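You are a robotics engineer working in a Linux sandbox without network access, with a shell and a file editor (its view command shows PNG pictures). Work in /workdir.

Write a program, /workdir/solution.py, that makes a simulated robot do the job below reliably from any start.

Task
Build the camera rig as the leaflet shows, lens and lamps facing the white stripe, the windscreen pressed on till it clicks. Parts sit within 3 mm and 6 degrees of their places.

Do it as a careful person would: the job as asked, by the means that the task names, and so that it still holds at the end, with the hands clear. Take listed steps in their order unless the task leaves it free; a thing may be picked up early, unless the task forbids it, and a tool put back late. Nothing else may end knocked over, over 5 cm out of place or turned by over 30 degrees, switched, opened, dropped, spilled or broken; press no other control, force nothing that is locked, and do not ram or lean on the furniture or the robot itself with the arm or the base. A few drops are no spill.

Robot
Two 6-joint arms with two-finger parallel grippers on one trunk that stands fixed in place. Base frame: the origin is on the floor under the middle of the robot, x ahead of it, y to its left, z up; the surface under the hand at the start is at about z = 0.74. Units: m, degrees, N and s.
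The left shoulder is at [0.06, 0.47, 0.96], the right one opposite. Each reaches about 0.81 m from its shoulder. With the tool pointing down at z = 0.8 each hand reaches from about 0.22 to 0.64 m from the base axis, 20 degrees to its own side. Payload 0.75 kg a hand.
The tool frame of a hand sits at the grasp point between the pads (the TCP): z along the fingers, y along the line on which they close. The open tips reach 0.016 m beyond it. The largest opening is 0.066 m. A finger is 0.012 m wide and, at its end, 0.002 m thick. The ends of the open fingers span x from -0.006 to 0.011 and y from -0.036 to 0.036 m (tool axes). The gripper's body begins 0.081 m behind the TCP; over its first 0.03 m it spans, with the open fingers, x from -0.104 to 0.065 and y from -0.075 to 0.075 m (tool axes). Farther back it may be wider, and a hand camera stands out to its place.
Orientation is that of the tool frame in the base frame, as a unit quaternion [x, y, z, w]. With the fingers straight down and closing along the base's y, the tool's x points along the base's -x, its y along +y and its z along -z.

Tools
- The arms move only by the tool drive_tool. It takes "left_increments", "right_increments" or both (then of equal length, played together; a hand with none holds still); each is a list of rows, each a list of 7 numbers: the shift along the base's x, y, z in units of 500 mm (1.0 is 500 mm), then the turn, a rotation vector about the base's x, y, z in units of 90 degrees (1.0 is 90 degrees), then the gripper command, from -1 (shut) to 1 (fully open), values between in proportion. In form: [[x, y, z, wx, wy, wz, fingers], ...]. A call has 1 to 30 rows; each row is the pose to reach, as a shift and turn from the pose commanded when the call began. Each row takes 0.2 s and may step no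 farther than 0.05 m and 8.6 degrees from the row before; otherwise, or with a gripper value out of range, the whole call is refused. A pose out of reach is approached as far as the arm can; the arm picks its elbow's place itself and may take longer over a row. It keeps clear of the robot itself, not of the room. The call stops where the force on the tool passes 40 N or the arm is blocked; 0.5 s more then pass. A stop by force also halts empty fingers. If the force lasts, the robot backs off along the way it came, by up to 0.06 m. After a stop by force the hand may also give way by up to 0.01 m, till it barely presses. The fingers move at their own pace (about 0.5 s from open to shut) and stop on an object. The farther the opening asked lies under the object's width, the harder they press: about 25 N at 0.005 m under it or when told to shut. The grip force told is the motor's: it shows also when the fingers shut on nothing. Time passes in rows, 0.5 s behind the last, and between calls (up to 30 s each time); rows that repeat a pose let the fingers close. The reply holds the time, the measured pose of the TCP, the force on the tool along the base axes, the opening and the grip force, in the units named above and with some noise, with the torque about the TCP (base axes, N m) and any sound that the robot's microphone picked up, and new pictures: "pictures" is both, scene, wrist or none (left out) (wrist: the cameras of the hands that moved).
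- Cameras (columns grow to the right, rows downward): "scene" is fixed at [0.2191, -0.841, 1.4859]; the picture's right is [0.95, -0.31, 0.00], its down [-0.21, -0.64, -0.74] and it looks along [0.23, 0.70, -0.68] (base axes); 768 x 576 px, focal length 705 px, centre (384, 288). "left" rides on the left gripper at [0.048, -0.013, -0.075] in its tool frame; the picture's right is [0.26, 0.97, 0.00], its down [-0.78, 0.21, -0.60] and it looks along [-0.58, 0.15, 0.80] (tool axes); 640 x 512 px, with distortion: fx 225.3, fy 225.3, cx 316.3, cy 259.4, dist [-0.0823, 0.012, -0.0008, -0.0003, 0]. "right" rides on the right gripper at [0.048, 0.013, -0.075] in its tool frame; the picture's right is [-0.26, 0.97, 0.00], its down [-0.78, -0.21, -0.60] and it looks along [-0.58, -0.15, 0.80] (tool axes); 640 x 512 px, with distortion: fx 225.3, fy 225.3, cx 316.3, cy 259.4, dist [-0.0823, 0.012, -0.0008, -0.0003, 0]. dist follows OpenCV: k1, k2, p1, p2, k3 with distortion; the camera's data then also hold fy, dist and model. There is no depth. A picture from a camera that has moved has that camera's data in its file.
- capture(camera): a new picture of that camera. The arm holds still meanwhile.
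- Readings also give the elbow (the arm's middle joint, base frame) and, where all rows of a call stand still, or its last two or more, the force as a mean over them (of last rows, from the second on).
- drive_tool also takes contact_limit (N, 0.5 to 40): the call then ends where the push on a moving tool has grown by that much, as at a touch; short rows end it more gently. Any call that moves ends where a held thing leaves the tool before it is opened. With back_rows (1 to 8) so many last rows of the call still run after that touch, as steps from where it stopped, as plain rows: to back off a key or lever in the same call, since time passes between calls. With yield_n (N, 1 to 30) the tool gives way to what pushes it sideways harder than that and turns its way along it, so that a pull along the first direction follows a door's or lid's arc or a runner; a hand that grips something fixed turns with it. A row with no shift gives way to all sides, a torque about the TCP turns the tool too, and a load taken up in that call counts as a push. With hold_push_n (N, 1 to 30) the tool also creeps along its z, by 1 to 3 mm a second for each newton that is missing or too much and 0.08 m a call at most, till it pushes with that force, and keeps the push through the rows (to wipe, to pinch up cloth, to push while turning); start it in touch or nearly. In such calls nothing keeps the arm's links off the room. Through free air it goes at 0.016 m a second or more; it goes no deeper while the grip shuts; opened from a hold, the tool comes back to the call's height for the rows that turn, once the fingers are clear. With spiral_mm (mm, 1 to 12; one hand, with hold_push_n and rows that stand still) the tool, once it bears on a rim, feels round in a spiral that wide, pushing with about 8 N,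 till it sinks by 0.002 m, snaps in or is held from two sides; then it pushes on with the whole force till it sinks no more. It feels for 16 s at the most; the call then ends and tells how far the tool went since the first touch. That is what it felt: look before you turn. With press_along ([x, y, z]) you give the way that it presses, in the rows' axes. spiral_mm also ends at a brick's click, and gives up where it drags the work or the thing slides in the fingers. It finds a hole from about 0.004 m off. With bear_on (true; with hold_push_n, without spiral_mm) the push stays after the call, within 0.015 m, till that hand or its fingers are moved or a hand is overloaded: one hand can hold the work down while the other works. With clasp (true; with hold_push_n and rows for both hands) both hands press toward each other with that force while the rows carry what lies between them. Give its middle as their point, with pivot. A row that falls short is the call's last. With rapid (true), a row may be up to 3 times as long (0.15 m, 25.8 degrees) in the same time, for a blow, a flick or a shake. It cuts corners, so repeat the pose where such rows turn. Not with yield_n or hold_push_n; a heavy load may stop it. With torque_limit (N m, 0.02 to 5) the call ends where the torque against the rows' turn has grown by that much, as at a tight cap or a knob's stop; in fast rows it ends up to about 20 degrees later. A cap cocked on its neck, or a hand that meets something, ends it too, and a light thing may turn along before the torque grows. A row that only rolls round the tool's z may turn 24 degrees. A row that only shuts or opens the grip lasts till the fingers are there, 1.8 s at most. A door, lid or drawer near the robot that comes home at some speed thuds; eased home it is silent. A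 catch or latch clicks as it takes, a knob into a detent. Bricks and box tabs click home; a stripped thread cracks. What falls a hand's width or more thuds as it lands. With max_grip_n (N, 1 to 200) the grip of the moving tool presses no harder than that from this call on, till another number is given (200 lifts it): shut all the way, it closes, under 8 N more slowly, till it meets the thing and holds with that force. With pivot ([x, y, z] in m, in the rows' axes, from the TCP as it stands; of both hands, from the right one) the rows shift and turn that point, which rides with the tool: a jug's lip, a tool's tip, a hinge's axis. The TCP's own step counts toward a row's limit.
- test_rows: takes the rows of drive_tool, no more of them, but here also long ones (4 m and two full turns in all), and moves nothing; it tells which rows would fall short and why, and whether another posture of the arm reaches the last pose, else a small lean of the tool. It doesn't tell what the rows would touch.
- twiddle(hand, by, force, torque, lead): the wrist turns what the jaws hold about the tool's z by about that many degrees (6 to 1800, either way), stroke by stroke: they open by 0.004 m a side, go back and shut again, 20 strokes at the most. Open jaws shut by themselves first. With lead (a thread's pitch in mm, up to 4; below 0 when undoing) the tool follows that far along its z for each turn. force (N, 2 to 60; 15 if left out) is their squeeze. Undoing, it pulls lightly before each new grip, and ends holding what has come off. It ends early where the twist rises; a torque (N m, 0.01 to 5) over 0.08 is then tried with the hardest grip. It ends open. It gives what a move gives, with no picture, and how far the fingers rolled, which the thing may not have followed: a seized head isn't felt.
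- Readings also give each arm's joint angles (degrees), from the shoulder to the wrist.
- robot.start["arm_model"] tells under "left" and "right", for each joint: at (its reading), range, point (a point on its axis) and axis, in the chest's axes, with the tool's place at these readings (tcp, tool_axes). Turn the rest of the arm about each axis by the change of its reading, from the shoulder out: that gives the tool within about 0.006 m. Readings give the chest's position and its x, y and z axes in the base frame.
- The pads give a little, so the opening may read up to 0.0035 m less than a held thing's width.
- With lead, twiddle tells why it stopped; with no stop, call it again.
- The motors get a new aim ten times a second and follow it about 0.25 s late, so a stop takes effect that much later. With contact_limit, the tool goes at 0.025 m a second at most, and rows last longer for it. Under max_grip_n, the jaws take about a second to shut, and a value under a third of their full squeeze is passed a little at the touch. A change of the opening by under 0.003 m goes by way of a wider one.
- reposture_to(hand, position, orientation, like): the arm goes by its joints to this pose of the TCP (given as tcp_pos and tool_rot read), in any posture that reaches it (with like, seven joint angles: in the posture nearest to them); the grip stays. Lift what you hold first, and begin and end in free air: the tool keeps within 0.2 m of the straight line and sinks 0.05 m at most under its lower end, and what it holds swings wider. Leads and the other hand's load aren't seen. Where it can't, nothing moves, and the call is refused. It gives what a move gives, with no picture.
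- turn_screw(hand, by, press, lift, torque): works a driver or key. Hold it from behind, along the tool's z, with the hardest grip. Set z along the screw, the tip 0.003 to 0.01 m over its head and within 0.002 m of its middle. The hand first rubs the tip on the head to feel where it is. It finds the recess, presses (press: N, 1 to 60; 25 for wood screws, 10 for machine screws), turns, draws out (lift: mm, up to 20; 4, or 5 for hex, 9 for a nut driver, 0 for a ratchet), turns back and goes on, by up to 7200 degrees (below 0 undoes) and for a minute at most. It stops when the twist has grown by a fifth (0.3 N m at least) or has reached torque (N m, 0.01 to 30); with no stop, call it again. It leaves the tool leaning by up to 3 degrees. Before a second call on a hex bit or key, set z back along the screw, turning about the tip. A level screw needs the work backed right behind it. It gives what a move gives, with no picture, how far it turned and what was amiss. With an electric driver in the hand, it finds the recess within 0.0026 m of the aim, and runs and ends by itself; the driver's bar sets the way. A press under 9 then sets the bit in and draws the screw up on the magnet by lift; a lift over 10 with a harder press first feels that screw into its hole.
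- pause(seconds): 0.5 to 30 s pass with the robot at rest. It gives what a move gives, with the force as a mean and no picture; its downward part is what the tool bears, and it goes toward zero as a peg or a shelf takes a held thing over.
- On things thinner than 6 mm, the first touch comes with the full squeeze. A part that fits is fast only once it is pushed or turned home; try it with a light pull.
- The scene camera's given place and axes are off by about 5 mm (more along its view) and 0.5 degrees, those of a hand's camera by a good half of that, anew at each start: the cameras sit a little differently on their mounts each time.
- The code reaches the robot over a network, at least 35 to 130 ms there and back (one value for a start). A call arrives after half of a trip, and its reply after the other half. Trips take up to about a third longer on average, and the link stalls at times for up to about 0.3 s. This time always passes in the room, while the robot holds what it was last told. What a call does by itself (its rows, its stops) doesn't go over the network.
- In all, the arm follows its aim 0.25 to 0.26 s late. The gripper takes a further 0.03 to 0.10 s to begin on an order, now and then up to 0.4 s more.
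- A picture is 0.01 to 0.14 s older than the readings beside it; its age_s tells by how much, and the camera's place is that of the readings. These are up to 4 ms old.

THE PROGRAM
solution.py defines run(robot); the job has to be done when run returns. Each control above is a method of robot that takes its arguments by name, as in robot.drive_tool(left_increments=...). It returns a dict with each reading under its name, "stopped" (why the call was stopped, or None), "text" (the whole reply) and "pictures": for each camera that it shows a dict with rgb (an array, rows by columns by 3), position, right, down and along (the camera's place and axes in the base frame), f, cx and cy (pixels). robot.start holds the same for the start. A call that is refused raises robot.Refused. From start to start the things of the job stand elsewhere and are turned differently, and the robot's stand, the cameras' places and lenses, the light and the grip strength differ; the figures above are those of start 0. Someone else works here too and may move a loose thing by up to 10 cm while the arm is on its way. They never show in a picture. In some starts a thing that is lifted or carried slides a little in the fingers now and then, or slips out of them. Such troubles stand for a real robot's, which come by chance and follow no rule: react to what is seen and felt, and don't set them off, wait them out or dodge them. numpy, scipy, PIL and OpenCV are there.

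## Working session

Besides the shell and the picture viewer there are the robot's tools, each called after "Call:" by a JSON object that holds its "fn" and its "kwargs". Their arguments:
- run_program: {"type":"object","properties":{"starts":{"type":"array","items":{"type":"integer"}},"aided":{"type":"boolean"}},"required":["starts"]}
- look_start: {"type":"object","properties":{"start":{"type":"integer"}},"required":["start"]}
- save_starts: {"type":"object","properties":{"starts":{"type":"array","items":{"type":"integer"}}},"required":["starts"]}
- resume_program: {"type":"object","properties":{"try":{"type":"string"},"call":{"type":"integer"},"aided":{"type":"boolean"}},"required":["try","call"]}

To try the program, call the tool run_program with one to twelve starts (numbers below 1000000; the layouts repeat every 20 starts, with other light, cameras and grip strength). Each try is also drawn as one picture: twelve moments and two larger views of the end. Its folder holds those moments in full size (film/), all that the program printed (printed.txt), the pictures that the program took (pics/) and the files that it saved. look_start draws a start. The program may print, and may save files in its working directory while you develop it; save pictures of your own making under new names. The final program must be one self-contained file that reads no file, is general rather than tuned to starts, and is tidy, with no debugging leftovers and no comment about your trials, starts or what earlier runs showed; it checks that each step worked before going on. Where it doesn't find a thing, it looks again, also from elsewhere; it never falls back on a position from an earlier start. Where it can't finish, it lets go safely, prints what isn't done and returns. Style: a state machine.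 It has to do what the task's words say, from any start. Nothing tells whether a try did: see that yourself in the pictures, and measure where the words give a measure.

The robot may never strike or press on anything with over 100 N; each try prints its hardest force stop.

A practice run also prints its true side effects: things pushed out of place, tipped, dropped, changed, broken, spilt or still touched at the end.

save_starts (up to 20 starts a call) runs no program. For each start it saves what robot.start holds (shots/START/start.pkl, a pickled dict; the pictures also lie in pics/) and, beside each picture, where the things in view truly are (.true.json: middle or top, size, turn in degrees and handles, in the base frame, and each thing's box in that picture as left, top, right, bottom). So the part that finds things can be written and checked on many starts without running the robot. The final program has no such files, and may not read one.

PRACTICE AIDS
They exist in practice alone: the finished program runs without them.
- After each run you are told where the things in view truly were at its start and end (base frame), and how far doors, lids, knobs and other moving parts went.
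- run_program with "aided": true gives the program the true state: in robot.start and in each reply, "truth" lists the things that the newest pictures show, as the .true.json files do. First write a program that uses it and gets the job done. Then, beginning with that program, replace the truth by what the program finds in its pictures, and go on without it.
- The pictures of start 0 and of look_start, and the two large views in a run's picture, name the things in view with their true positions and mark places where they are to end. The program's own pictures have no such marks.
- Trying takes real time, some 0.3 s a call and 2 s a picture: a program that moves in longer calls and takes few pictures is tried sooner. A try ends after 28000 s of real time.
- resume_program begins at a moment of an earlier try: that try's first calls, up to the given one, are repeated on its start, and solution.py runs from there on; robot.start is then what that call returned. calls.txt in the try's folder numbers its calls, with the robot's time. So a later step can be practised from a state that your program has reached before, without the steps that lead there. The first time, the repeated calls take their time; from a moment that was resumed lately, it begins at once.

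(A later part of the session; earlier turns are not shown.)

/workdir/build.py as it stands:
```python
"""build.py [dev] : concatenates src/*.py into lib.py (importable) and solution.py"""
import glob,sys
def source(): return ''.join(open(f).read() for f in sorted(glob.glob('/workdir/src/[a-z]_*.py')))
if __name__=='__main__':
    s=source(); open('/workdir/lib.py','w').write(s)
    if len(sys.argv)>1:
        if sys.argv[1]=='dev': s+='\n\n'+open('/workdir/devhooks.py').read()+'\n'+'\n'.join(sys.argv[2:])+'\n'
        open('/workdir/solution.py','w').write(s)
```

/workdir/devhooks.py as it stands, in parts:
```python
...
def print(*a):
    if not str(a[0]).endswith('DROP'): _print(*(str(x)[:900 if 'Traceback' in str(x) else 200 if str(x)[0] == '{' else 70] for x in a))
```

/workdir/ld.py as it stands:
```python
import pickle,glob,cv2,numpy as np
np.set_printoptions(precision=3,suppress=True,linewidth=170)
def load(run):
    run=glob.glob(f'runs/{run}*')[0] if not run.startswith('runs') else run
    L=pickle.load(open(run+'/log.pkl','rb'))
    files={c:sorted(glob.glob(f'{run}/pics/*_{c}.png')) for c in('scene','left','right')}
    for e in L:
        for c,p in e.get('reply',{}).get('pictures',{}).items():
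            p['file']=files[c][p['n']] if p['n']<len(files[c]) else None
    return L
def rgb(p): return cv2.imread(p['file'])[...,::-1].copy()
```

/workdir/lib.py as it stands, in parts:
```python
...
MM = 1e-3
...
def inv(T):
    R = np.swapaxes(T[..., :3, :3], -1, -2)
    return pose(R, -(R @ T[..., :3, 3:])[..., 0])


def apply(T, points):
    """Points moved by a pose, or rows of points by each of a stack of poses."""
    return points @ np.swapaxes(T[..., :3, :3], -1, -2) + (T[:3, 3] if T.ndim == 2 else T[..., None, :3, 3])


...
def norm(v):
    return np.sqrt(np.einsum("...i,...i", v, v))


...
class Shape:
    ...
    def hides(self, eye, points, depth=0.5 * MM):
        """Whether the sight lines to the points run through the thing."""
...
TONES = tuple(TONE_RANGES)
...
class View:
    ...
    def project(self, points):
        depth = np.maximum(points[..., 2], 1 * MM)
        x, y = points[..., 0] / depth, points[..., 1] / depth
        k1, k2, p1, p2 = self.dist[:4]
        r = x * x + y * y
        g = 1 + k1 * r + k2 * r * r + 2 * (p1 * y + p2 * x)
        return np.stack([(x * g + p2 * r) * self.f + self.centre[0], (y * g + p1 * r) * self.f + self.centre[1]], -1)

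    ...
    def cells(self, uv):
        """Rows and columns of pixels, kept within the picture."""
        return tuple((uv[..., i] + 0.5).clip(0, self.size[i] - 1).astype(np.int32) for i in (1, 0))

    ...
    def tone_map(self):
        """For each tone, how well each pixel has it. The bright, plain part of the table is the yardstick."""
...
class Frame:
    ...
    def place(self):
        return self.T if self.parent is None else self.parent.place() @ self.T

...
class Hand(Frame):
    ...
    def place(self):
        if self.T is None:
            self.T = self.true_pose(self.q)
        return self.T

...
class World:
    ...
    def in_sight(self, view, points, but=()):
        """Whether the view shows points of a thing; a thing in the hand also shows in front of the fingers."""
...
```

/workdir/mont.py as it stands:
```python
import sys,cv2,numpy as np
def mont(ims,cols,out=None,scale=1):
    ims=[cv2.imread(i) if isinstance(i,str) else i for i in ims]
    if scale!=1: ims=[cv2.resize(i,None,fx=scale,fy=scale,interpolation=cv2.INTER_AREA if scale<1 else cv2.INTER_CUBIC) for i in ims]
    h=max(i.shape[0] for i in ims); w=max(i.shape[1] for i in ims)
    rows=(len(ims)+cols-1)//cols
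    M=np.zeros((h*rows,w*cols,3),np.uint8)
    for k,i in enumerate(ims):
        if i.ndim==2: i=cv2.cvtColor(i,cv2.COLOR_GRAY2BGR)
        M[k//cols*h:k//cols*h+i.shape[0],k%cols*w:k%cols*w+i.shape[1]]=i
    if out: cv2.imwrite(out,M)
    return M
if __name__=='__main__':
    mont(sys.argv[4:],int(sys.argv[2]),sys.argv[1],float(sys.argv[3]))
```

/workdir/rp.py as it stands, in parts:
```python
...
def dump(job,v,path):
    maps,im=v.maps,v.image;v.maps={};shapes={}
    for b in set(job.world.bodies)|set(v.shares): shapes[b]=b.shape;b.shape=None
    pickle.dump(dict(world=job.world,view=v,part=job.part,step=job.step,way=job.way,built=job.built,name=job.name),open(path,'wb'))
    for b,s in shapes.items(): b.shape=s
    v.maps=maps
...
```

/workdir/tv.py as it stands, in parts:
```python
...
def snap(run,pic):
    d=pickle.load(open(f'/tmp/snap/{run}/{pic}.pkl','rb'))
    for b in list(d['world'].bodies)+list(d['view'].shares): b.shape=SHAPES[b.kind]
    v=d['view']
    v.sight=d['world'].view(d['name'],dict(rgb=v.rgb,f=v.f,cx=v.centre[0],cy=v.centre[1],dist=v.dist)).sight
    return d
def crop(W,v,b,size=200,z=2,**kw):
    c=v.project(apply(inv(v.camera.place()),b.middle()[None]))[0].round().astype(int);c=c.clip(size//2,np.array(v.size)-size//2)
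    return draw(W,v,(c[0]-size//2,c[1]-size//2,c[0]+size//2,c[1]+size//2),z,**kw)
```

```bash
cd /workdir && cat src/f_finder.py; cat tv.py; cat rp.py
```

```text
# ---------------------------------------------------------------- finding things

TABLE_AREA = (0.19, 0.9, -0.64, 0.64)
GRID_STEP = 5 * MM


def likeness(views, shape, places, slack):
    """How well the views show the shape at each of the places: edges times colours, from 0 to 1."""
    edges, colours, edges_seen, colours_seen = np.zeros((4, len(places)))
    middles = places[:, :3, :3] @ shape.centre + places[:, :3, 3]
    for view in views:
        to_camera = inv(view.camera.place())
        middle = apply(to_camera, middles)
        which = np.flatnonzero(view.sees(middle) | (shape.radius > 0.2 * norm(middle)))
        if not len(which):
            continue
        T = (to_camera @ places[which]).astype(np.float32)
        eye = unit(-(middle[which, None] @ T[:, :3, :3])[:, 0])
        angles = np.c_[np.arctan2(eye[:, 1], eye[:, 0]), np.arcsin(eye[:, 2].clip(-1, 1))]
        keys, index = np.unique((angles / (15 * DEG)).round().astype(int) @ [100, 1], return_inverse=True)
        templates = [shape.template((key + 50) // 100, (key + 50) % 100 - 50) for key in keys]
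        points, along, tones = (np.array(field)[index] for field in zip(*templates))
        R = np.swapaxes(T[:, :3, :3], 1, 2)
        points, along = points.astype(np.float32) @ R + T[:, None, :3, 3], along.astype(np.float32) @ R
        uv = view.project(points)
        rows, columns = view.cells(uv)
        seen = view.sees(points, uv) * np.minimum(view.f / norm(middle[which]) / 700, 1.5)[:, None]
        n = along.shape[1]
        tangent = along[..., :2] * points[:, :n, 2:] - points[:, :n, :2] * along[..., 2:]
        bins = (bin_of(tangent) + BINS // 2) % BINS
        edges[which] += (view.edges_near(slack, bins, rows[:, :n], columns[:, :n]) * seen[:, :n]).mean(1)
        colours[which] += (view.tone_map()[tones, rows[:, n:], columns[:, n:]] * seen[:, n:]).mean(1)
        edges_seen[which] += seen[:, :n].mean(1)
        colours_seen[which] += seen[:, n:].mean(1)
    return edges / (edges_seen + 0.15) / 255 * (colours / (colours_seen + 0.05) / 255)


def tone_grid(views, tone, grid):
    """How well the views agree that the points of a grid have a tone, where no known thing explains it."""
    total, seen = np.zeros((2,) + grid.shape[:2], np.float32)
    for view in views:
        points = apply(inv(view.camera.place()), grid).astype(np.float32)
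        uv = view.project(points)
        cells = view.cells(uv)
        sees = view.sees(points, uv) & (view.explained[cells] == 0)
        total += view.tone_map()[tone][cells] * sees / 255
        seen += sees
    return total / (seen + 0.3)


def colour_hints(views, shape, rest, grid):
    """For each point of a level grid, how well the colours there and around suit the shape, and at which yaw."""
    yaws = np.linspace(0, np.pi, int(np.pi * shape.radius / (12 * MM)), endpoint=False)
    hints, half = np.ones((len(yaws),) + grid.shape[:2], np.float32), int(shape.radius / GRID_STEP) + 5
    for tone in np.unique(shape.tones):
        spots = apply(rest, shape.spots[shape.tones == tone])
        if TONES[tone] in ("white", "pale") or norm(spots.mean(0)[:2]) > 15 * MM:
            continue
        agreement = tone_grid(views, tone, grid + UP * spots[:, 2].mean())
        for layer, yaw in zip(hints, yaws):
            inside = np.zeros((2 * half + 1,) * 2, np.float32)
            corners = (spots @ rot_z(yaw).T)[:, 1::-1] / GRID_STEP + half
            cv2.fillConvexPoly(inside, cv2.convexHull(corners.round().astype(np.int32)), 1)
            around = cv2.dilate(inside, np.ones((9, 9))) - cv2.dilate(inside, np.ones((5, 5)))
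            layer *= cv2.filter2D(agreement, -1, inside / inside.sum() - 0.8 * around / around.sum()).clip(0.01)
    return hints.max(0), yaws[hints.argmax(0)]


def strongest_apart(xy, merit, distance, count):
    """Indices of the best entries that lie a distance apart."""
    chosen, merit = [], merit.copy()
    while len(chosen) < count and merit.max() > 0:
        chosen.append(merit.argmax())
        merit[norm(xy - xy[chosen[-1]]) < distance] = 0
    return chosen


def overlaps(shape, place, bodies):
    """Whether the core of the shape would lie within one of the bodies, or the other way round."""
    def within(a, place_a, b, place_b):
        core = a.centre + np.r_[np.eye(3), -np.eye(3), np.zeros((1, 3))] * (a.bounds[1] - a.centre) * 0.6
        core = apply(inv(place_b) @ place_a, core)
        return any(((core > low) & (core < high)).all(1).any() for low, high in b.boxes)

    return any(within(shape, place, body.shape, body.place()) or within(body.shape, body.place(), shape, place)
               for body in bodies if norm(body.middle() - place[:3, 3]) < body.shape.radius + 2 * shape.radius)


def narrowed(world, views, shape, clouds, reach, freedom, settle=lambda places: places):
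    """The likeliest places, with their likeness, that clouds of poses of a shape's middle narrow down to."""
    middle = pose(p=shape.centre)

    def best_of(clouds, slack):
        batches = [settle(batch) for batch in in_batches(clouds.reshape(-1, 4, 4))]
        merit = np.concatenate([likeness(views, shape, batch @ inv(middle), slack) for batch in batches])
        clouds, merit = np.concatenate(batches).reshape(clouds.shape), merit.reshape(clouds.shape[:2])
        return np.take_along_axis(clouds, np.argsort(-merit, 1)[:, :8, None, None], 1), merit.max(1)

    clouds, merit = best_of(clouds, 7 if shape.radius > 0.05 else 3)
    stages = ((3, 0.35 * reach, 8), (3, 0.2 * reach, 6), (1, 1.5 * MM, 5), (1, 0.7 * MM, 4))
    for slack, step, count in (stage for stage in stages for _ in range(sum(freedom) // 3)):
        clouds = clouds[strongest_apart(clouds[:, 0, :2, 3], merit + 1e-6, reach, count)]
        uprights = np.eye(3)[np.abs(clouds[:, :2, 2, :3]).argmax(-1)]
        seeds = np.concatenate([clouds, clouds[:, :2] @ pose(turn(np.pi * uprights))], 1)
        scatter = np.repeat([step, 1.5 * step / shape.radius], 3) * freedom
        drawn = nudge(np.repeat(seeds, 10, 1), world.rng.normal(size=(len(clouds), 100, 6)) * scatter)
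        clouds, merit = best_of(np.concatenate([seeds, drawn], 1), slack)
    return list(zip(merit, clouds[:, 0] @ inv(middle)))


def on_table(world, views, shape, rest):
    """The likeliest places of a shape that rests on the table in a given way, with their likeness."""
    grid = table_grid(*TABLE_AREA, GRID_STEP)
    hints, yaws = colour_hints(views, shape, rest, grid)
    hints[relief(world, grid) > TABLE_Z] = 0
    hints *= (hints > 0.15 * hints.max()) * np.where(hints >= cv2.dilate(hints, np.ones((5, 5))), 1, 0.6)
    grid, yaws, reach = grid.reshape(-1, 3), yaws.ravel(), min(0.35 * shape.radius, 25 * MM)
    peaks = strongest_apart(grid, hints.ravel(), 1.5 * reach, 12)
    if not peaks:
        return []
    scatter = world.rng.uniform(-1, 1, (len(peaks), 400 if shape.radius > 0.05 else 150, 3))
    yaws = yaws[peaks, None] + scatter[..., 2] * (0.2 if shape.radius > 0.1 else np.pi / 2)
    yaws[:, ::2] += np.pi
    clouds = pose(rot_z(yaws), grid[peaks, None] + scatter * [reach, reach, 0]) @ rest @ pose(p=shape.centre)
    return narrowed(world, views, shape, clouds, reach, (1, 1, 0, 0, 0, 1))


def relief(world, grid):
    """The height of the known things over the points of a grid on the table; nothing lies on the leaflet."""
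    heights = np.full(grid.shape[:2], TABLE_Z, np.float32)
    boxes = [(apply(body.place(), box_corners(box)), body.kind) for body in world.bodies for box in body.shape.boxes]
    for corners, kind in sorted(boxes + [(box_corners(PLATFORM), "leaflet")], key=lambda box: box[0][:, 2].max()):
        cells = ((corners - grid[0, 0]) / (grid[1, 1, 0] - grid[0, 0, 0]))[:, 1::-1].round().astype(np.int32)
        cv2.fillConvexPoly(heights, cv2.convexHull(cells), float(corners[:, 2].max() + (kind == "leaflet")))
    return heights


def new_edges(world, view):
    """How sharp the edges are that belong to no known thing, nor to the leaflet's print."""
    known, to_camera = np.zeros_like(view.sight), inv(view.camera.place())
    for outline in filter(None, (world.outline(view, body.shape, body.place(), [body]) for body in world.bodies)):
        known[view.cells(view.project(outline.points))] = 1
    for leaflet in world.of_kind("leaflet"):
        known |= view.hull(apply(to_camera @ leaflet.place(), leaflet.shape.edges[:, 0]), 4)
    detail = norm(view.image - cv2.GaussianBlur(view.image, (0, 0), 1.3))
    return ((detail - 1.5) / 3).clip(0, 1) * (cv2.dilate(known, np.ones((7, 7))) == 0) * (view.sight > 0)


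def anyhow(world, views, shape, around):
    """The likeliest places of a shape that lies around a point in any way, also on other things or against them."""
    grid = grid_around(around, 0.25, GRID_STEP / 2)
    heights, skin = relief(world, grid), np.concatenate([shape.edges[:, 0], shape.ridges[:, 0], shape.spots[::3]])
    skin = skin - shape.centre

    def settle(middles):
        points = apply(middles, skin)
        cells = ((points - grid[0, 0])[..., :2] / (GRID_STEP / 2)).round().astype(int).clip(0, len(heights) - 1)
        room = (points[..., 2] - heights[cells[..., 0], cells[..., 1]]).min(-1)
        return shifted(middles, (room.clip(-2 * MM, 2 * MM) - room)[..., None] * UP)

    floor = np.dstack([grid[..., :2], heights])[::2, ::2][heights[::2, ::2] < TABLE_Z + 0.2]
    spots = np.concatenate([floor + UP * half for half in np.unique(np.diff(shape.bounds, axis=0) / 2)])
    hints, seen = np.zeros((2, len(spots)))
    for view in views:
        points = apply(inv(view.camera.place()), spots)
        uv, size = view.project(points), 0.4 * shape.radius * view.f / norm(around - view.camera.place()[:3, 3])
        tone = cv2.dilate(view.tone_map()[np.unique(shape.tones)].max(0), np.ones((5, 5))) / np.float32(255)
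        hint = cv2.GaussianBlur(new_edges(world, view) * tone, (0, 0), size)[view.cells(uv)]
        hints += np.log(hint + 0.01) * view.sees(points, uv)
        seen += view.sees(points, uv)
    reach = min(0.5 * shape.radius, 20 * MM)
    peaks = strongest_apart(spots, np.exp(hints / seen.clip(1)) * (seen > 1), reach, 20)
    if not peaks:
        return []
    count, rests = 1200, np.array(shape.rests())[:, :3, :3]
    turns = rot_z(world.rng.uniform(0, 2 * np.pi, count)) @ rests[np.arange(count) % len(rests)]
    turns[count // 2:] = Rotation.from_quat(world.rng.normal(size=(count // 2, 4))).as_matrix()
    clouds = pose(turns, spots[peaks, None] + world.rng.normal(size=(len(peaks), count, 3)) * 0.4 * reach)
    return narrowed(world, views, shape, clouds, reach, (1,) * 6, settle)


def askew(world, views, shape, seat, depth):
    """The likeliest places of a shape that has stuck on its way into a seat; a third of it may be hidden there."""
    rise = np.sqrt(world.rng.uniform(size=(8, 1200, 1)))
    twists = world.rng.normal(size=(8, 1200, 6)) * spread(5.0, 5.0, 2.0, 22.0, 22.0, 8.0) * rise
    clouds = seat @ nudge(pose(p=shape.centre + rise * depth * UP), twists)
    offers = narrowed(world, views, shape, clouds, 0.2 * shape.radius, (1,) * 6)
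    return [(1.5 * merit, place) for merit, place in offers]


def mark_explained(views, bodies):
    """Marks the pixels of the known things and of the plate that the arms stand on."""
    plate = [PLATFORM * [1, 0, 1] + [[0, y, 0], [0, y + 0.122, 0]] for y in np.arange(-5, 5) * 0.122]
    boxes = [box_corners(box) for box in plate] + [apply(body.place(), box_corners(box)) for body in bodies
                                                   if body.kind != "leaflet" for box in body.shape.boxes]
    for view in views:
        to_camera = inv(view.camera.place())
        view.explained = np.any([view.hull(apply(to_camera, corners), 1) for corners in boxes], 0)


RESTING = spread(2.0, 2.0, 0.15, 0.1, 0.1, 3.0)     # doubt about a thing just found on a flat surface
LYING = spread(2.0, 2.0, 1.0, 2.0, 2.0, 3.0)
SURE_LIKENESS = 0.3


def best_views(world, views, shape, place):
    """The views that show a shape at a place, with its outline in each; the fullest first."""
    pairs = [(view, world.outline(view, shape, place)) for view in views]
    return sorted((pair for pair in pairs if pair[1]), key=lambda pair: -len(pair[1].points))


def mean_share(world, views, shape, place):
    """The share of a shape's edges that the best views meet close to a place."""
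    return np.mean([outline.fit(view, np.diag(spread(1.5, 1.5) ** 2), np.zeros(6), 3)[3]
                    for view, outline in best_views(world, views, shape, place)[:3]] or 0.0)


def adopt(world, views, kind, T, sigma=RESTING, parent=None, needed=GOOD_FIT):
    """Adds a thing to the world if the views confirm its edges. Gives the body or None."""
    place = T if parent is None else parent.place() @ T
    if mean_share(world, views, SHAPES[kind], place) < needed:
        return None
    views, body = best_views(world, views, SHAPES[kind], place)[:4], world.add(kind, T, sigma, parent)
    for view, _ in views:
        world.track(view, body)
    return body


def lettering_shown(view, shape, place):
    """By how many points the view shows more print than blank where the shape should bear letters."""
    T = inv(view.camera.place()) @ place
    points = apply(T, shape.lettering[~shape.hides(inv(T)[:3, 3], shape.lettering)])
    rows, columns = view.cells(view.project(points[view.sees(points)]))
    return (view.edges_near(1, slice(None), rows, columns).max(0) / 255 - 0.3).sum()


def evidence_for(world, view, body, place, sigma, about=None):
    """How much the view speaks for a body at its best place near a given one, and that place."""
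    share, place = world.trial(view, body.shape, place, sigma, [body], about)
    outline = world.outline(view, body.shape, place, [body])
    return (share - 0.35) * np.sqrt(outline.weights).sum() if outline and share >= GOOD_FIT else 0.0, place


def slid_to(world, view, body, guesses):
    """Another pose between the pads, near one of the guesses, that the view shows clearly more of; else None."""
    def evidence(place, *sigmas):
        for sigma in sigmas:
            merit, place = evidence_for(world, view, body, place, sigma, tool @ pose(p=PAD))
        return merit, place

    tool = body.parent.place()
    down = tool[:3, :3] @ (-tool[2, :3] * [1, 0, 1])
    sliding, swinging = (spread(4.0, 0.5, 4.0, 0.6, angle, 0.6) for angle in (4.0, 12.0))
    starts = [(slide, sliding) for slide in (0, 7, 14, 22, 30)] + [(0, swinging), (8, swinging), (0, spread(3.0, 6.0))]
    offers = [evidence(shifted(tool @ T, drop * MM * down), sigma, sliding) for T in guesses for drop, sigma in starts]
    merit, place = evidence(max(offers, key=lambda offer: offer[0])[1], sliding)
    return inv(tool) @ place if merit > 1.45 * evidence(body.place(), spread(0.5, 0.7))[0] + 0.5 else None


def turned_over(world, view, body):
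    """The body's place turned by half a turn, if the view shows clearly more of it there; else None."""
    def evidence(place):
        merit, place = evidence_for(world, view, body, place, spread(2.5, 2.5))
        return merit and merit + lettering_shown(view, shape, place), place

    shape = body.shape
    centre = pose(p=[0, 0, shape.centre[2]])
    turns = [rot_z(np.pi)] * (shape.symmetry == 1)
    if body.place()[2, 2] < 0.7 or len(shape.lettering):
        turns += [rot_x(np.pi), rot_y(np.pi)]
    present, offers = turns and evidence(body.place()), []
    for half_turn in (centre @ pose(R) @ inv(centre) for R in turns):
        merit, place = evidence(present[1] @ half_turn)
        if merit > 1.15 * max(present[0], 0) and merit > 1.15 * evidence(place @ half_turn)[0]:
            offers.append((merit, place))
    return max(offers, key=lambda offer: offer[0], default=(0, None))[1]


def find(world, views, wanted, rests=slice(0, 1)):
    """Looks on the table for up to the wanted number of each kind, and adds what it finds to the world."""
    mark_explained(views, world.bodies)
    shapes = {kind: SHAPES["plan" if kind == "leaflet" else kind] for kind in wanted}
    offers = [(merit, kind, place) for kind, shape in shapes.items() for rest in shape.rests()[rests]
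              for merit, place in on_table(world, views, shape, rest)]
    found = []
    for merit, kind, place in sorted(offers, key=lambda offer: -offer[0]):
        if merit > SURE_LIKENESS and world.lacking(kind) and not overlaps(shapes[kind], place, world.bodies):
            found.append(adopt(world, views, kind, place, RESTING if place[2, 2] > 0.9 else LYING))
    return any(found)


def find_fallen(world, views, kind, around, mouths=()):
    """Looks around a point, and in mouths (seat, depth), for a thing that has fallen, and adds it to the world."""
    shape = SHAPES[kind]
    places = sum((askew(world, views, shape, *mouth) for mouth in mouths), anyhow(world, views, shape, around))
    offers = [(mean_share(world, views, shape, place), merit, place)
              for merit, place in places if merit > SURE_LIKENESS]
    for share, _, place in sorted(offers, key=lambda offer: -offer[0] ** 2 * offer[1]):
        if share > SURE_FIT and world.lacking(kind) and not overlaps(shape, place, world.of_kind(kind)):
            adopt(world, views, kind, place, spread(2.0, 3.0))


def find_base(world, view):
    """Finds the base in one picture whose camera's place is only roughly known."""
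    shape, camera, offers = SHAPES["base"], view.camera.place(), []
    for _, rough in sorted(on_table(world, [view], shape, shape.rests()[0]), key=lambda offer: -offer[0])[:3]:
        for place in (rough, rough @ pose(rot_z(np.pi))):
            for _ in range(2):
                place = world.trial(view, shape, place, spread(8.0, 3.0))[1]
            if view.sees(apply(inv(camera) @ place, shape.spots)).mean() > 0.55:
                offers.append((likeness([view], shape, place[None], 1)[0], place))
    merit, place = max(offers, key=lambda offer: offer[0], default=(0, None))
    if merit > 0.45:
        base = world.add("base", place, spread(30.0, 10.0))
        world.track(view, base, spread(1.0, 0.3))
        world.belief.pin(base, resting(base, TABLE_Z), np.where(RESTING < 0.2 * np.repeat([MM, DEG], 3), RESTING, 1))


def resting(body, level):
    """The body's place, set flat on a level in the nearest of its ways to lie."""
    place = body.place()
    up = place[2, :3] * [0, 0, 1] if body.shape.symmetry == 0 and abs(place[2, 2]) > 0.7 else place[2, :3]
    if body.shape.symmetry or abs(up[2]) > 0.7:
        up = np.where(np.abs(up) == np.abs(up).max(), np.sign(up), 0)
        depth = (box_corners(np.array(body.shape.bounds)) @ up).min()
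    else:
        up, depth = unit(up * [1, 1, 0]), body.shape.bounds[0][0]
    R = turn(np.cross(place[:3, :3] @ up, UP)) @ place[:3, :3]
    R = turn(np.cross(R @ up, UP)) @ R
    return pose(R, np.r_[(body.middle() - R @ body.shape.centre)[:2], level - depth])


def registered(views):
    """The views whose camera's place has been checked against a known thing."""
    return [view for view in views if any(map(view.confirms, view.shares))]


def find_in_racks(world, views):
    for rack in world.of_kind("left rack") + world.of_kind("right rack"):
        for kind, foot in RACK_STOCK[rack.kind]:
            seat = pose(p=np.array(foot) * MM)
            if world.lacking(kind) and not overlaps(SHAPES[kind], rack.place() @ seat, world.of_kind(kind)):
                adopt(world, views, kind, seat, spread(0.7, 1.5), rack)


def take_stock(world, views):
    """Adds what is missing of the set, the large things first."""
    def observe():
        for view in views:
            world.observe(view)

    for view in views:
        if world.lacking("base"):
            find_base(world, view)
    observe()
    for group in (("left rack", "right rack"), ("leaflet",), ("camera", "lamp"), ("riser", "windscreen", "battery"),
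                  ("holder", "microphone", "remote"), ("pole", "filter", "drive")):
        find_in_racks(world, registered(views))
        if world.lacking(*group) and find(world, registered(views), world.lacking(*group)):
            observe()
        if world.lacking(*group) and group[0] not in ("leaflet", "left rack"):
            find(world, registered(views), world.lacking(*group), slice(1, None))
# test helpers on logged runs
import os,time,json,pickle,glob
os.system('python /workdir/build.py')
from lib import *
import lib
from ld import load,rgb
from mont import mont
NAMES={'rig base':'base','camera riser':'riser','video camera':'camera','blue battery':'battery','memory drive':'drive','microphone holder':'holder','pencil microphone':'microphone','shutter remote':'remote','lamp pole':'pole','panel lamp':'lamp','amber filter':'filter','green windscreen':'windscreen'}
def replies(run):
    L=load(run);out=[]
    for e in L:
        r=e.get('reply')
        if r is None: continue
        for c,p in r['pictures'].items(): p['rgb']=rgb(p) if p['file'] else None
        out.append(r)
    return out
def tpose(t):
    k=NAMES[t['name']];R=rot_z(t['yaw']*DEG);p=np.array([*t['centre'][:2],t['foot_top_z'][0]])
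    if k=='camera': p+=R@[0,.015,0]
    return k,pose(R,p)
def truths(R):
    T={}
    for r in R:
        for t in r.get('truth',[]):
            if t['name'] in NAMES and not any(n==t['name'] and norm(np.subtract(c,t['centre']))<.01 for n,c in T): T[(t['name'],tuple(t['centre']))]=t
    B=[tpose(t) for t in T.values() if t['tilt']<5]
    for k,P in list(B):
        if k=='pole':
            n='left rack' if P[1,3]>0.02 else 'right rack';B.append((n,P@pose(p=-np.array(RACK_STOCK[n][0][1])*MM)))
    return B
def draw(W,v,box=None,z=2,mask=True,bodies=None):
    im=(255*(v.rgb[...,::-1]/220.).clip(0,1)**.6).astype(np.uint8)
    if mask: im[v.sight<30]=im[v.sight<30]*[1,.9,.8]+[0,0,25]
    im=cv2.resize(im,None,fx=z,fy=z,interpolation=cv2.INTER_CUBIC)
    for b in bodies or W.bodies:
        o=W.outline(v,b.shape,b.place(),[b])
        if o is None: continue
        for u in (v.project(o.points)+.5)*z-.5: cv2.circle(im,(int(round(u[0])),int(round(u[1]))),1 if z>2 else 0,(0,0,255) if z>2 else (0,255,0),-1)
    return im if box is None else im[box[1]*z:box[3]*z,box[0]*z:box[2]*z]
U=np.repeat([1e3,1/DEG],3)
def snap(run,pic):
    d=pickle.load(open(f'/tmp/snap/{run}/{pic}.pkl','rb'))
    for b in list(d['world'].bodies)+list(d['view'].shares): b.shape=SHAPES[b.kind]
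    v=d['view']
    v.sight=d['world'].view(d['name'],dict(rgb=v.rgb,f=v.f,cx=v.centre[0],cy=v.centre[1],dist=v.dist)).sight
    return d
def crop(W,v,b,size=200,z=2,**kw):
    c=v.project(apply(inv(v.camera.place()),b.middle()[None]))[0].round().astype(int);c=c.clip(size//2,np.array(v.size)-size//2)
    return draw(W,v,(c[0]-size//2,c[1]-size//2,c[0]+size//2,c[1]+size//2),z,**kw)
"""rp.py RUN [pics like r18 l3 ...] : replays the run with ITS program (runs/RUN/prog.py), pickles (world, view) at each picture to /tmp/snap/RUN/<pic>.pkl"""
import sys,os,glob,pickle,importlib.util,copy,numpy as np
from ld import load,rgb
class End(BaseException): pass
class Replay:
    class Refused(Exception): pass
    def __init__(s,run,last=10**6): s.L=load(run);s.i=0;s.last=last;s.start=s.get()
    def get(s):
        if s.i>=len(s.L) or s.i>s.last: raise End
        e=s.L[s.i];s.i+=1
        if 'refused' in e: raise s.Refused(e['refused'])
        r=dict(e['reply']);r['pictures']={c:dict(p,rgb=rgb(p)) for c,p in r['pictures'].items()};return r
    def __getattr__(s,name): return lambda **kw: s.get()
def module(path):
    spec=importlib.util.spec_from_file_location('lib',path);m=importlib.util.module_from_spec(spec);sys.modules['lib']=m;spec.loader.exec_module(m);return m
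def dump(job,v,path):
    maps,im=v.maps,v.image;v.maps={};shapes={}
    for b in set(job.world.bodies)|set(v.shares): shapes[b]=b.shape;b.shape=None
    pickle.dump(dict(world=job.world,view=v,part=job.part,step=job.step,way=job.way,built=job.built,name=job.name),open(path,'wb'))
    for b,s in shapes.items(): b.shape=s
    v.maps=maps
if __name__=='__main__':
    run=glob.glob(f'runs/{sys.argv[1]}*')[0];m=module(run+'/prog.py');out='/tmp/snap/'+sys.argv[1];os.makedirs(out,exist_ok=True)
    R=Replay(run,*map(int,sys.argv[2:]))
    m.ON_SEE=lambda job,v,robot: dump(job,v,'%s/%s%d.pkl'%(out,job.name[0],robot.count[job.name]))
    os.chdir(out)
    for e in R.L:
        for p in e.get('reply',{}).get('pictures',{}).values(): p['file']='/workdir/'+p['file'] if p['file'] else None
    try: m.run(R)
    except End: pass
```

```bash
cd /workdir && export OMP_NUM_THREADS=1 OPENBLAS_NUM_THREADS=1; ls /tmp/snap/020_start161 | wc -l; cat sv.py; python - <<'E'
import cv2,glob,numpy as np
fs=sorted(glob.glob('runs/020_start161/pics/*left.png'))
print(len(fs),fs[:3])
ims=[]
for n in (88,90,91,92,93,96):
    im=cv2.imread(fs[n]);im=cv2.resize(im,(426,341));cv2.putText(im,'l%d'%n,(4,14),0,.5,(0,0,255),1);ims.append(im)
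cv2.imwrite('v/a.png',np.vstack([np.hstack(ims[:3]),np.hstack(ims[3:])]))
E
```

```text
186
"""sv.py RUN size zoom pics... -> v/a.png ; a pic with a trailing - has no overlay; size 0 = whole"""
from tv import *
import sys
ims=[];size,z=int(sys.argv[2]),int(sys.argv[3])
for n in sys.argv[4:]:
    d=snap(sys.argv[1],n.rstrip('-'));W,v=d['world'],d['view'];kw=dict(mask=False,bodies=[Body('drive',pose(p=(9,9,9)))]) if n[-1]=='-' else {}
    ims.append(crop(W,v,d['part'],size,z,**kw) if size else draw(W,v,z=z,**kw))
    cv2.putText(ims[-1],n,(4,14),0,.5,(0,255,255),1)
mont(ims,min(len(ims),max(1,1290//ims[0].shape[1])),'v/a.png')
166 ['runs/020_start161/pics/000_left.png', 'runs/020_start161/pics/001_left.png', 'runs/020_start161/pics/004_left.png']
```

View /workdir/v/a.png

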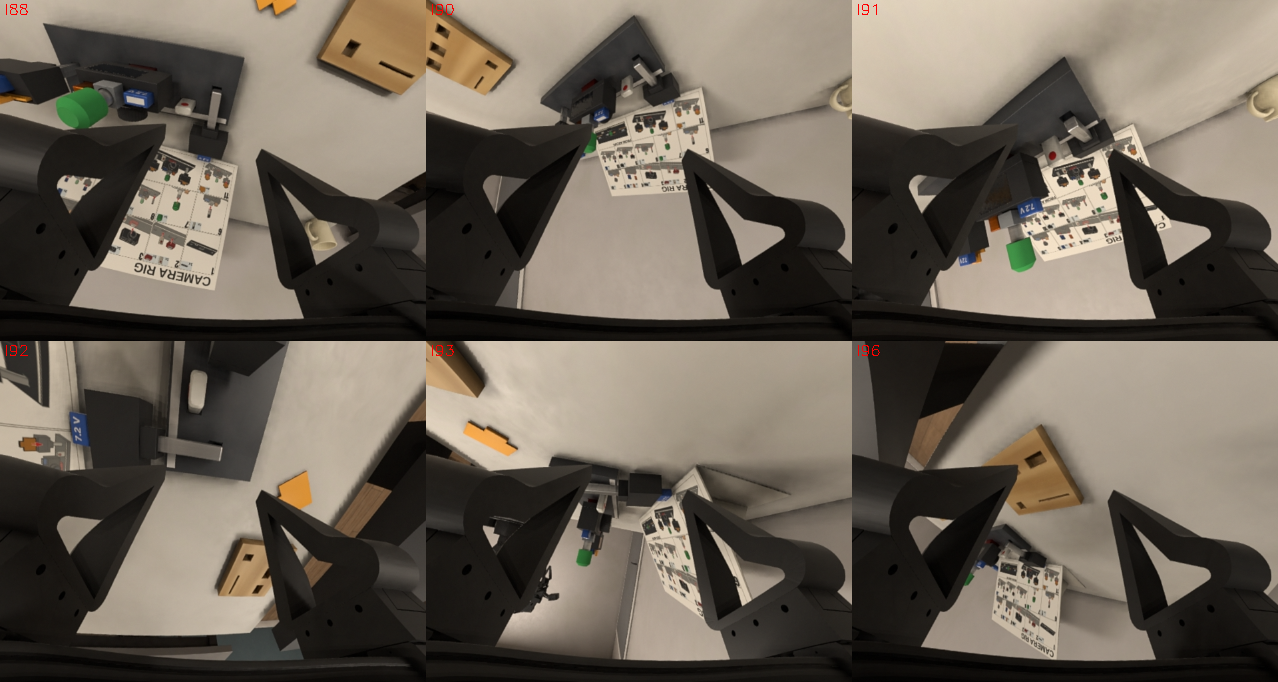

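```bash
cd /workdir && export OMP_NUM_THREADS=1 OPENBLAS_NUM_THREADS=1; cat > x1.py <<'E'
"""colour share of vivid parts that were tracked"""
from tv import *
import sys
out=[]
VIV=[TONES.index(t) for t in ('red','blue','green','amber','orange')]
for run in sys.argv[2:]:
    for f in sorted(glob.glob(f'/tmp/snap/{run}/[lr]*[0-9].pkl')):
        n=os.path.basename(f)[:-4]
        try: d=snap(run,n)
        except Exception as e: print(run,n,e);break
        W,v=d['world'],d['view'];v.maps={}
        t=time.time();tm=v.tone_map();t=time.time()-t
        for b,s in v.shares.items():
            if b not in W.bodies or b.kind=='remote': continue
            k=np.isin(b.shape.tones,VIV)
            if not k.any(): continue
            P=b.place();T=inv(v.camera.place())@P;sp=b.shape.spots[k];tn=b.shape.tones[k]
            vis=~b.shape.hides(inv(T)[:3,3],sp,1.2*MM)
            if vis.any(): vis[vis]=W.in_sight(v,apply(P,sp[vis]),[b])
            if not vis.any(): out.append((run,n,b.kind,s,0,0,0,b is d['part'],norm(T[:3,3])));continue
            r,c=v.cells(v.project(apply(T,sp[vis])))
            m=tm[tn[0]];a=m[r,c].mean()/255;a2=cv2.dilate(m,np.ones((5,5)))[r,c].mean()/255
            out.append((run,n,b.kind,s,vis.sum(),a,a2,b is d['part'],norm(T[:3,3])))
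    print(run,len(out),t,flush=True)
pickle.dump(out,open(sys.argv[1],'wb'))
E
(timeout 560 python x1.py /tmp/x1a.pkl 020_start161 019_start142 019_start143 019_start144 019_start145 019_start146 019_start148 > /tmp/x1a.log 2>&1 &); sleep 5; timeout 560 python x1.py /tmp/x1b.pkl 019_start149 019_start150 019_start151 019_start153 019_start155 019_start157; cat /tmp/x1a.log
```

```text
019_start149 175 0.1429271697998047
019_start150 447 0.11268496513366699
019_start151 773 0.11748790740966797
019_start153 1095 0.10410022735595703
019_start155 1396 0.1294388771057129
019_start157 1686 0.07458257675170898
020_start161 475 0.19928240776062012
019_start142 763 0.09489631652832031
019_start143 1007 0.12367105484008789
019_start144 1287 0.06473159790039062
019_start145 1518 0.05990934371948242
019_start146 1590 0.07838153839111328
019_start148 1899 0.07166576385498047
```

```bash
cd /workdir && sleep 5; python - <<'E'
import pickle,numpy as np,collections
o=pickle.load(open('/tmp/x1a.pkl','rb'))+pickle.load(open('/tmp/x1b.pkl','rb'))
for k in ('riser','drive','battery','windscreen','filter'):
    r=[x for x in o if x[2]==k and x[3]>=.45]
    n=np.array([x[4] for x in r]);a=np.array([x[5] for x in r]);a2=np.array([x[6] for x in r])
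    print(k,len(r),'nospot',(n==0).sum(),'n<3',(n<3).sum(),'hist',np.histogram(a[n>0],[0,.05,.1,.2,.3,.5,.7,1.01])[0],np.histogram(a2[n>0],[0,.05,.1,.2,.3,.5,.7,1.01])[0])
for x in o:
    if x[3]>=.45 and x[4]>0 and x[6]<.2: print(x[0][4:],x[1],x[2],'%.2f'%x[3],x[4],'%.2f %.2f'%x[5:7],'PART' if x[7] else '','%.2f'%x[8])
E
```

```text
riser 215 nospot 0 n<3 1 hist [  0   0   0   0   2   5 208] [  0   0   0   0   0   1 214]
drive 561 nospot 0 n<3 3 hist [  2   0   2   0  14  72 471] [  2   0   0   0   0   1 558]
battery 1403 nospot 10 n<3 23 hist [   6    1    2    4   14   83 1283] [   5    0    1    1    3    7 1376]
windscreen 626 nospot 10 n<3 15 hist [  1   0   0   1   3   8 603] [  1   0   0   0   1   0 614]
filter 728 nospot 1 n<3 5 hist [ 58  13  28  22  47  96 463] [ 39   2   3  14   9  28 632]
start161 l100 filter 0.46 67 0.00 0.00  0.20
start161 l74 battery 0.98 6 0.00 0.00  0.20
start161 l75 battery 0.90 9 0.00 0.00  0.20
start161 l76 battery 0.75 9 0.00 0.00  0.23
start161 l78 battery 0.63 7 0.00 0.00  0.22
start161 l79 battery 0.61 6 0.00 0.00  0.22
start161 l80 filter 0.56 36 0.00 0.00 PART 0.26
start161 l81 filter 0.57 21 0.00 0.00 PART 0.25
start161 l82 filter 0.78 43 0.00 0.00 PART 0.34
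start161 l83 filter 0.76 5 0.00 0.00 PART 0.21
start161 l86 filter 0.45 38 0.03 0.03 PART 0.14
start161 l87 filter 0.49 35 0.00 0.00 PART 0.17
start161 r18 filter 0.71 38 0.00 0.01  0.43
start161 r33 filter 0.77 44 0.00 0.00  0.62
start161 r68 filter 0.61 4 0.00 0.00 PART 0.34
start143 r16 filter 0.85 17 0.00 0.15  0.32
start144 r46 filter 0.96 22 0.00 0.00  0.47
start145 l50 filter 0.91 19 0.00 0.00  0.52
start145 l59 drive 0.49 9 0.00 0.00  0.25
start148 l28 filter 0.96 30 0.00 0.00  0.52
start148 r10 filter 0.73 42 0.00 0.00  0.59
start148 r30 filter 0.74 57 0.00 0.00  0.84
start148 r31 filter 0.60 57 0.00 0.00  0.81
start148 r32 filter 0.75 57 0.00 0.00  0.81
start148 r43 battery 0.77 6 0.17 0.17  0.19
start150 l26 filter 0.76 40 0.00 0.00  0.50
start150 l27 filter 0.70 42 0.05 0.12  0.50
start150 l28 filter 0.62 38 0.01 0.07  0.50
start150 l29 filter 0.76 46 0.00 0.00  0.52
start150 l50 filter 0.80 31 0.00 0.02  0.52
start151 r30 filter 0.91 30 0.00 0.00  0.53
start151 r49 filter 0.54 52 0.00 0.00  0.88
start151 r50 filter 0.60 51 0.00 0.00  0.86
start151 r52 filter 0.97 16 0.00 0.00  0.49
start151 r53 filter 0.91 30 0.00 0.00  0.48
start151 r54 filter 0.92 30 0.00 0.00  0.48
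start151 r55 filter 0.94 35 0.00 0.00  0.51
start151 r63 filter 0.78 54 0.01 0.11  0.94
start153 l26 filter 0.95 23 0.00 0.00  0.50
start153 l27 filter 0.87 21 0.00 0.00  0.49
start153 l29 filter 0.99 34 0.00 0.00  0.51
start153 l40 filter 0.94 27 0.00 0.00  0.48
start153 l41 filter 0.94 32 0.00 0.00  0.47
start153 l42 filter 0.98 28 0.00 0.00  0.47
start153 l43 filter 0.95 23 0.00 0.00  0.47
start153 l44 filter 0.97 23 0.00 0.00  0.47
start153 l45 filter 0.98 32 0.00 0.00  0.50
start153 l54 windscreen 0.69 8 0.00 0.00  0.39
start153 l60 filter 0.60 64 0.00 0.00  0.72
start153 l62 filter 0.58 62 0.02 0.05  0.71
start155 r20 drive 0.66 8 0.00 0.00  0.38
start157 r14 filter 0.65 33 0.00 0.00  0.45
start157 r15 filter 0.69 36 0.00 0.00  0.46
```

```bash
cd /workdir && export OMP_NUM_THREADS=1 OPENBLAS_NUM_THREADS=1; cat > x2.py <<'E'
from tv import *
import sys
ims=[]
for a in sys.argv[1:]:
    run,n,kind=a.split(':')
    d=snap(run,n);W,v=d['world'],d['view'];v.maps={};tm=v.tone_map()
    for b,s in v.shares.items():
        if b.kind==kind and b in W.bodies and s>=.45:
            T=inv(v.camera.place())@b.place();sp=b.shape.spots;vis=~b.shape.hides(inv(T)[:3,3],sp,1.2*MM);vis[vis]=W.in_sight(v,apply(b.place(),sp[vis]),[b])
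            r,c=v.cells(v.project(apply(T,sp[vis])))
            if tm[b.shape.tones[0]][r,c].mean()<30:
                print(a,np.median(v.rgb[r,c],0))
                ims.append(crop(W,v,b,80,4,mask=False));cv2.putText(ims[-1],run[-3:]+n,(4,14),0,.5,(0,0,255),1)
mont(ims,4,'v/a.png')
E
python x2.py 019_start153:l40:filter 019_start143:r16:filter 019_start144:r46:filter 019_start150:l26:filter 019_start151:r53:filter 019_start153:l54:windscreen 019_start155:r20:drive 019_start145:l59:drive
```

```text
019_start153:l40:filter [173. 140.  98.]
019_start143:r16:filter [155. 119.  94.]
019_start144:r46:filter [147.5 117.5  85. ]
019_start150:l26:filter [225.5 179.5 125.5]
019_start151:r53:filter [166.5 135.5 102. ]
019_start153:l54:windscreen [10.5  8.   6. ]
019_start155:r20:drive [95.5 75.  64.5]
019_start145:l59:drive [115.  96.  66.]
```

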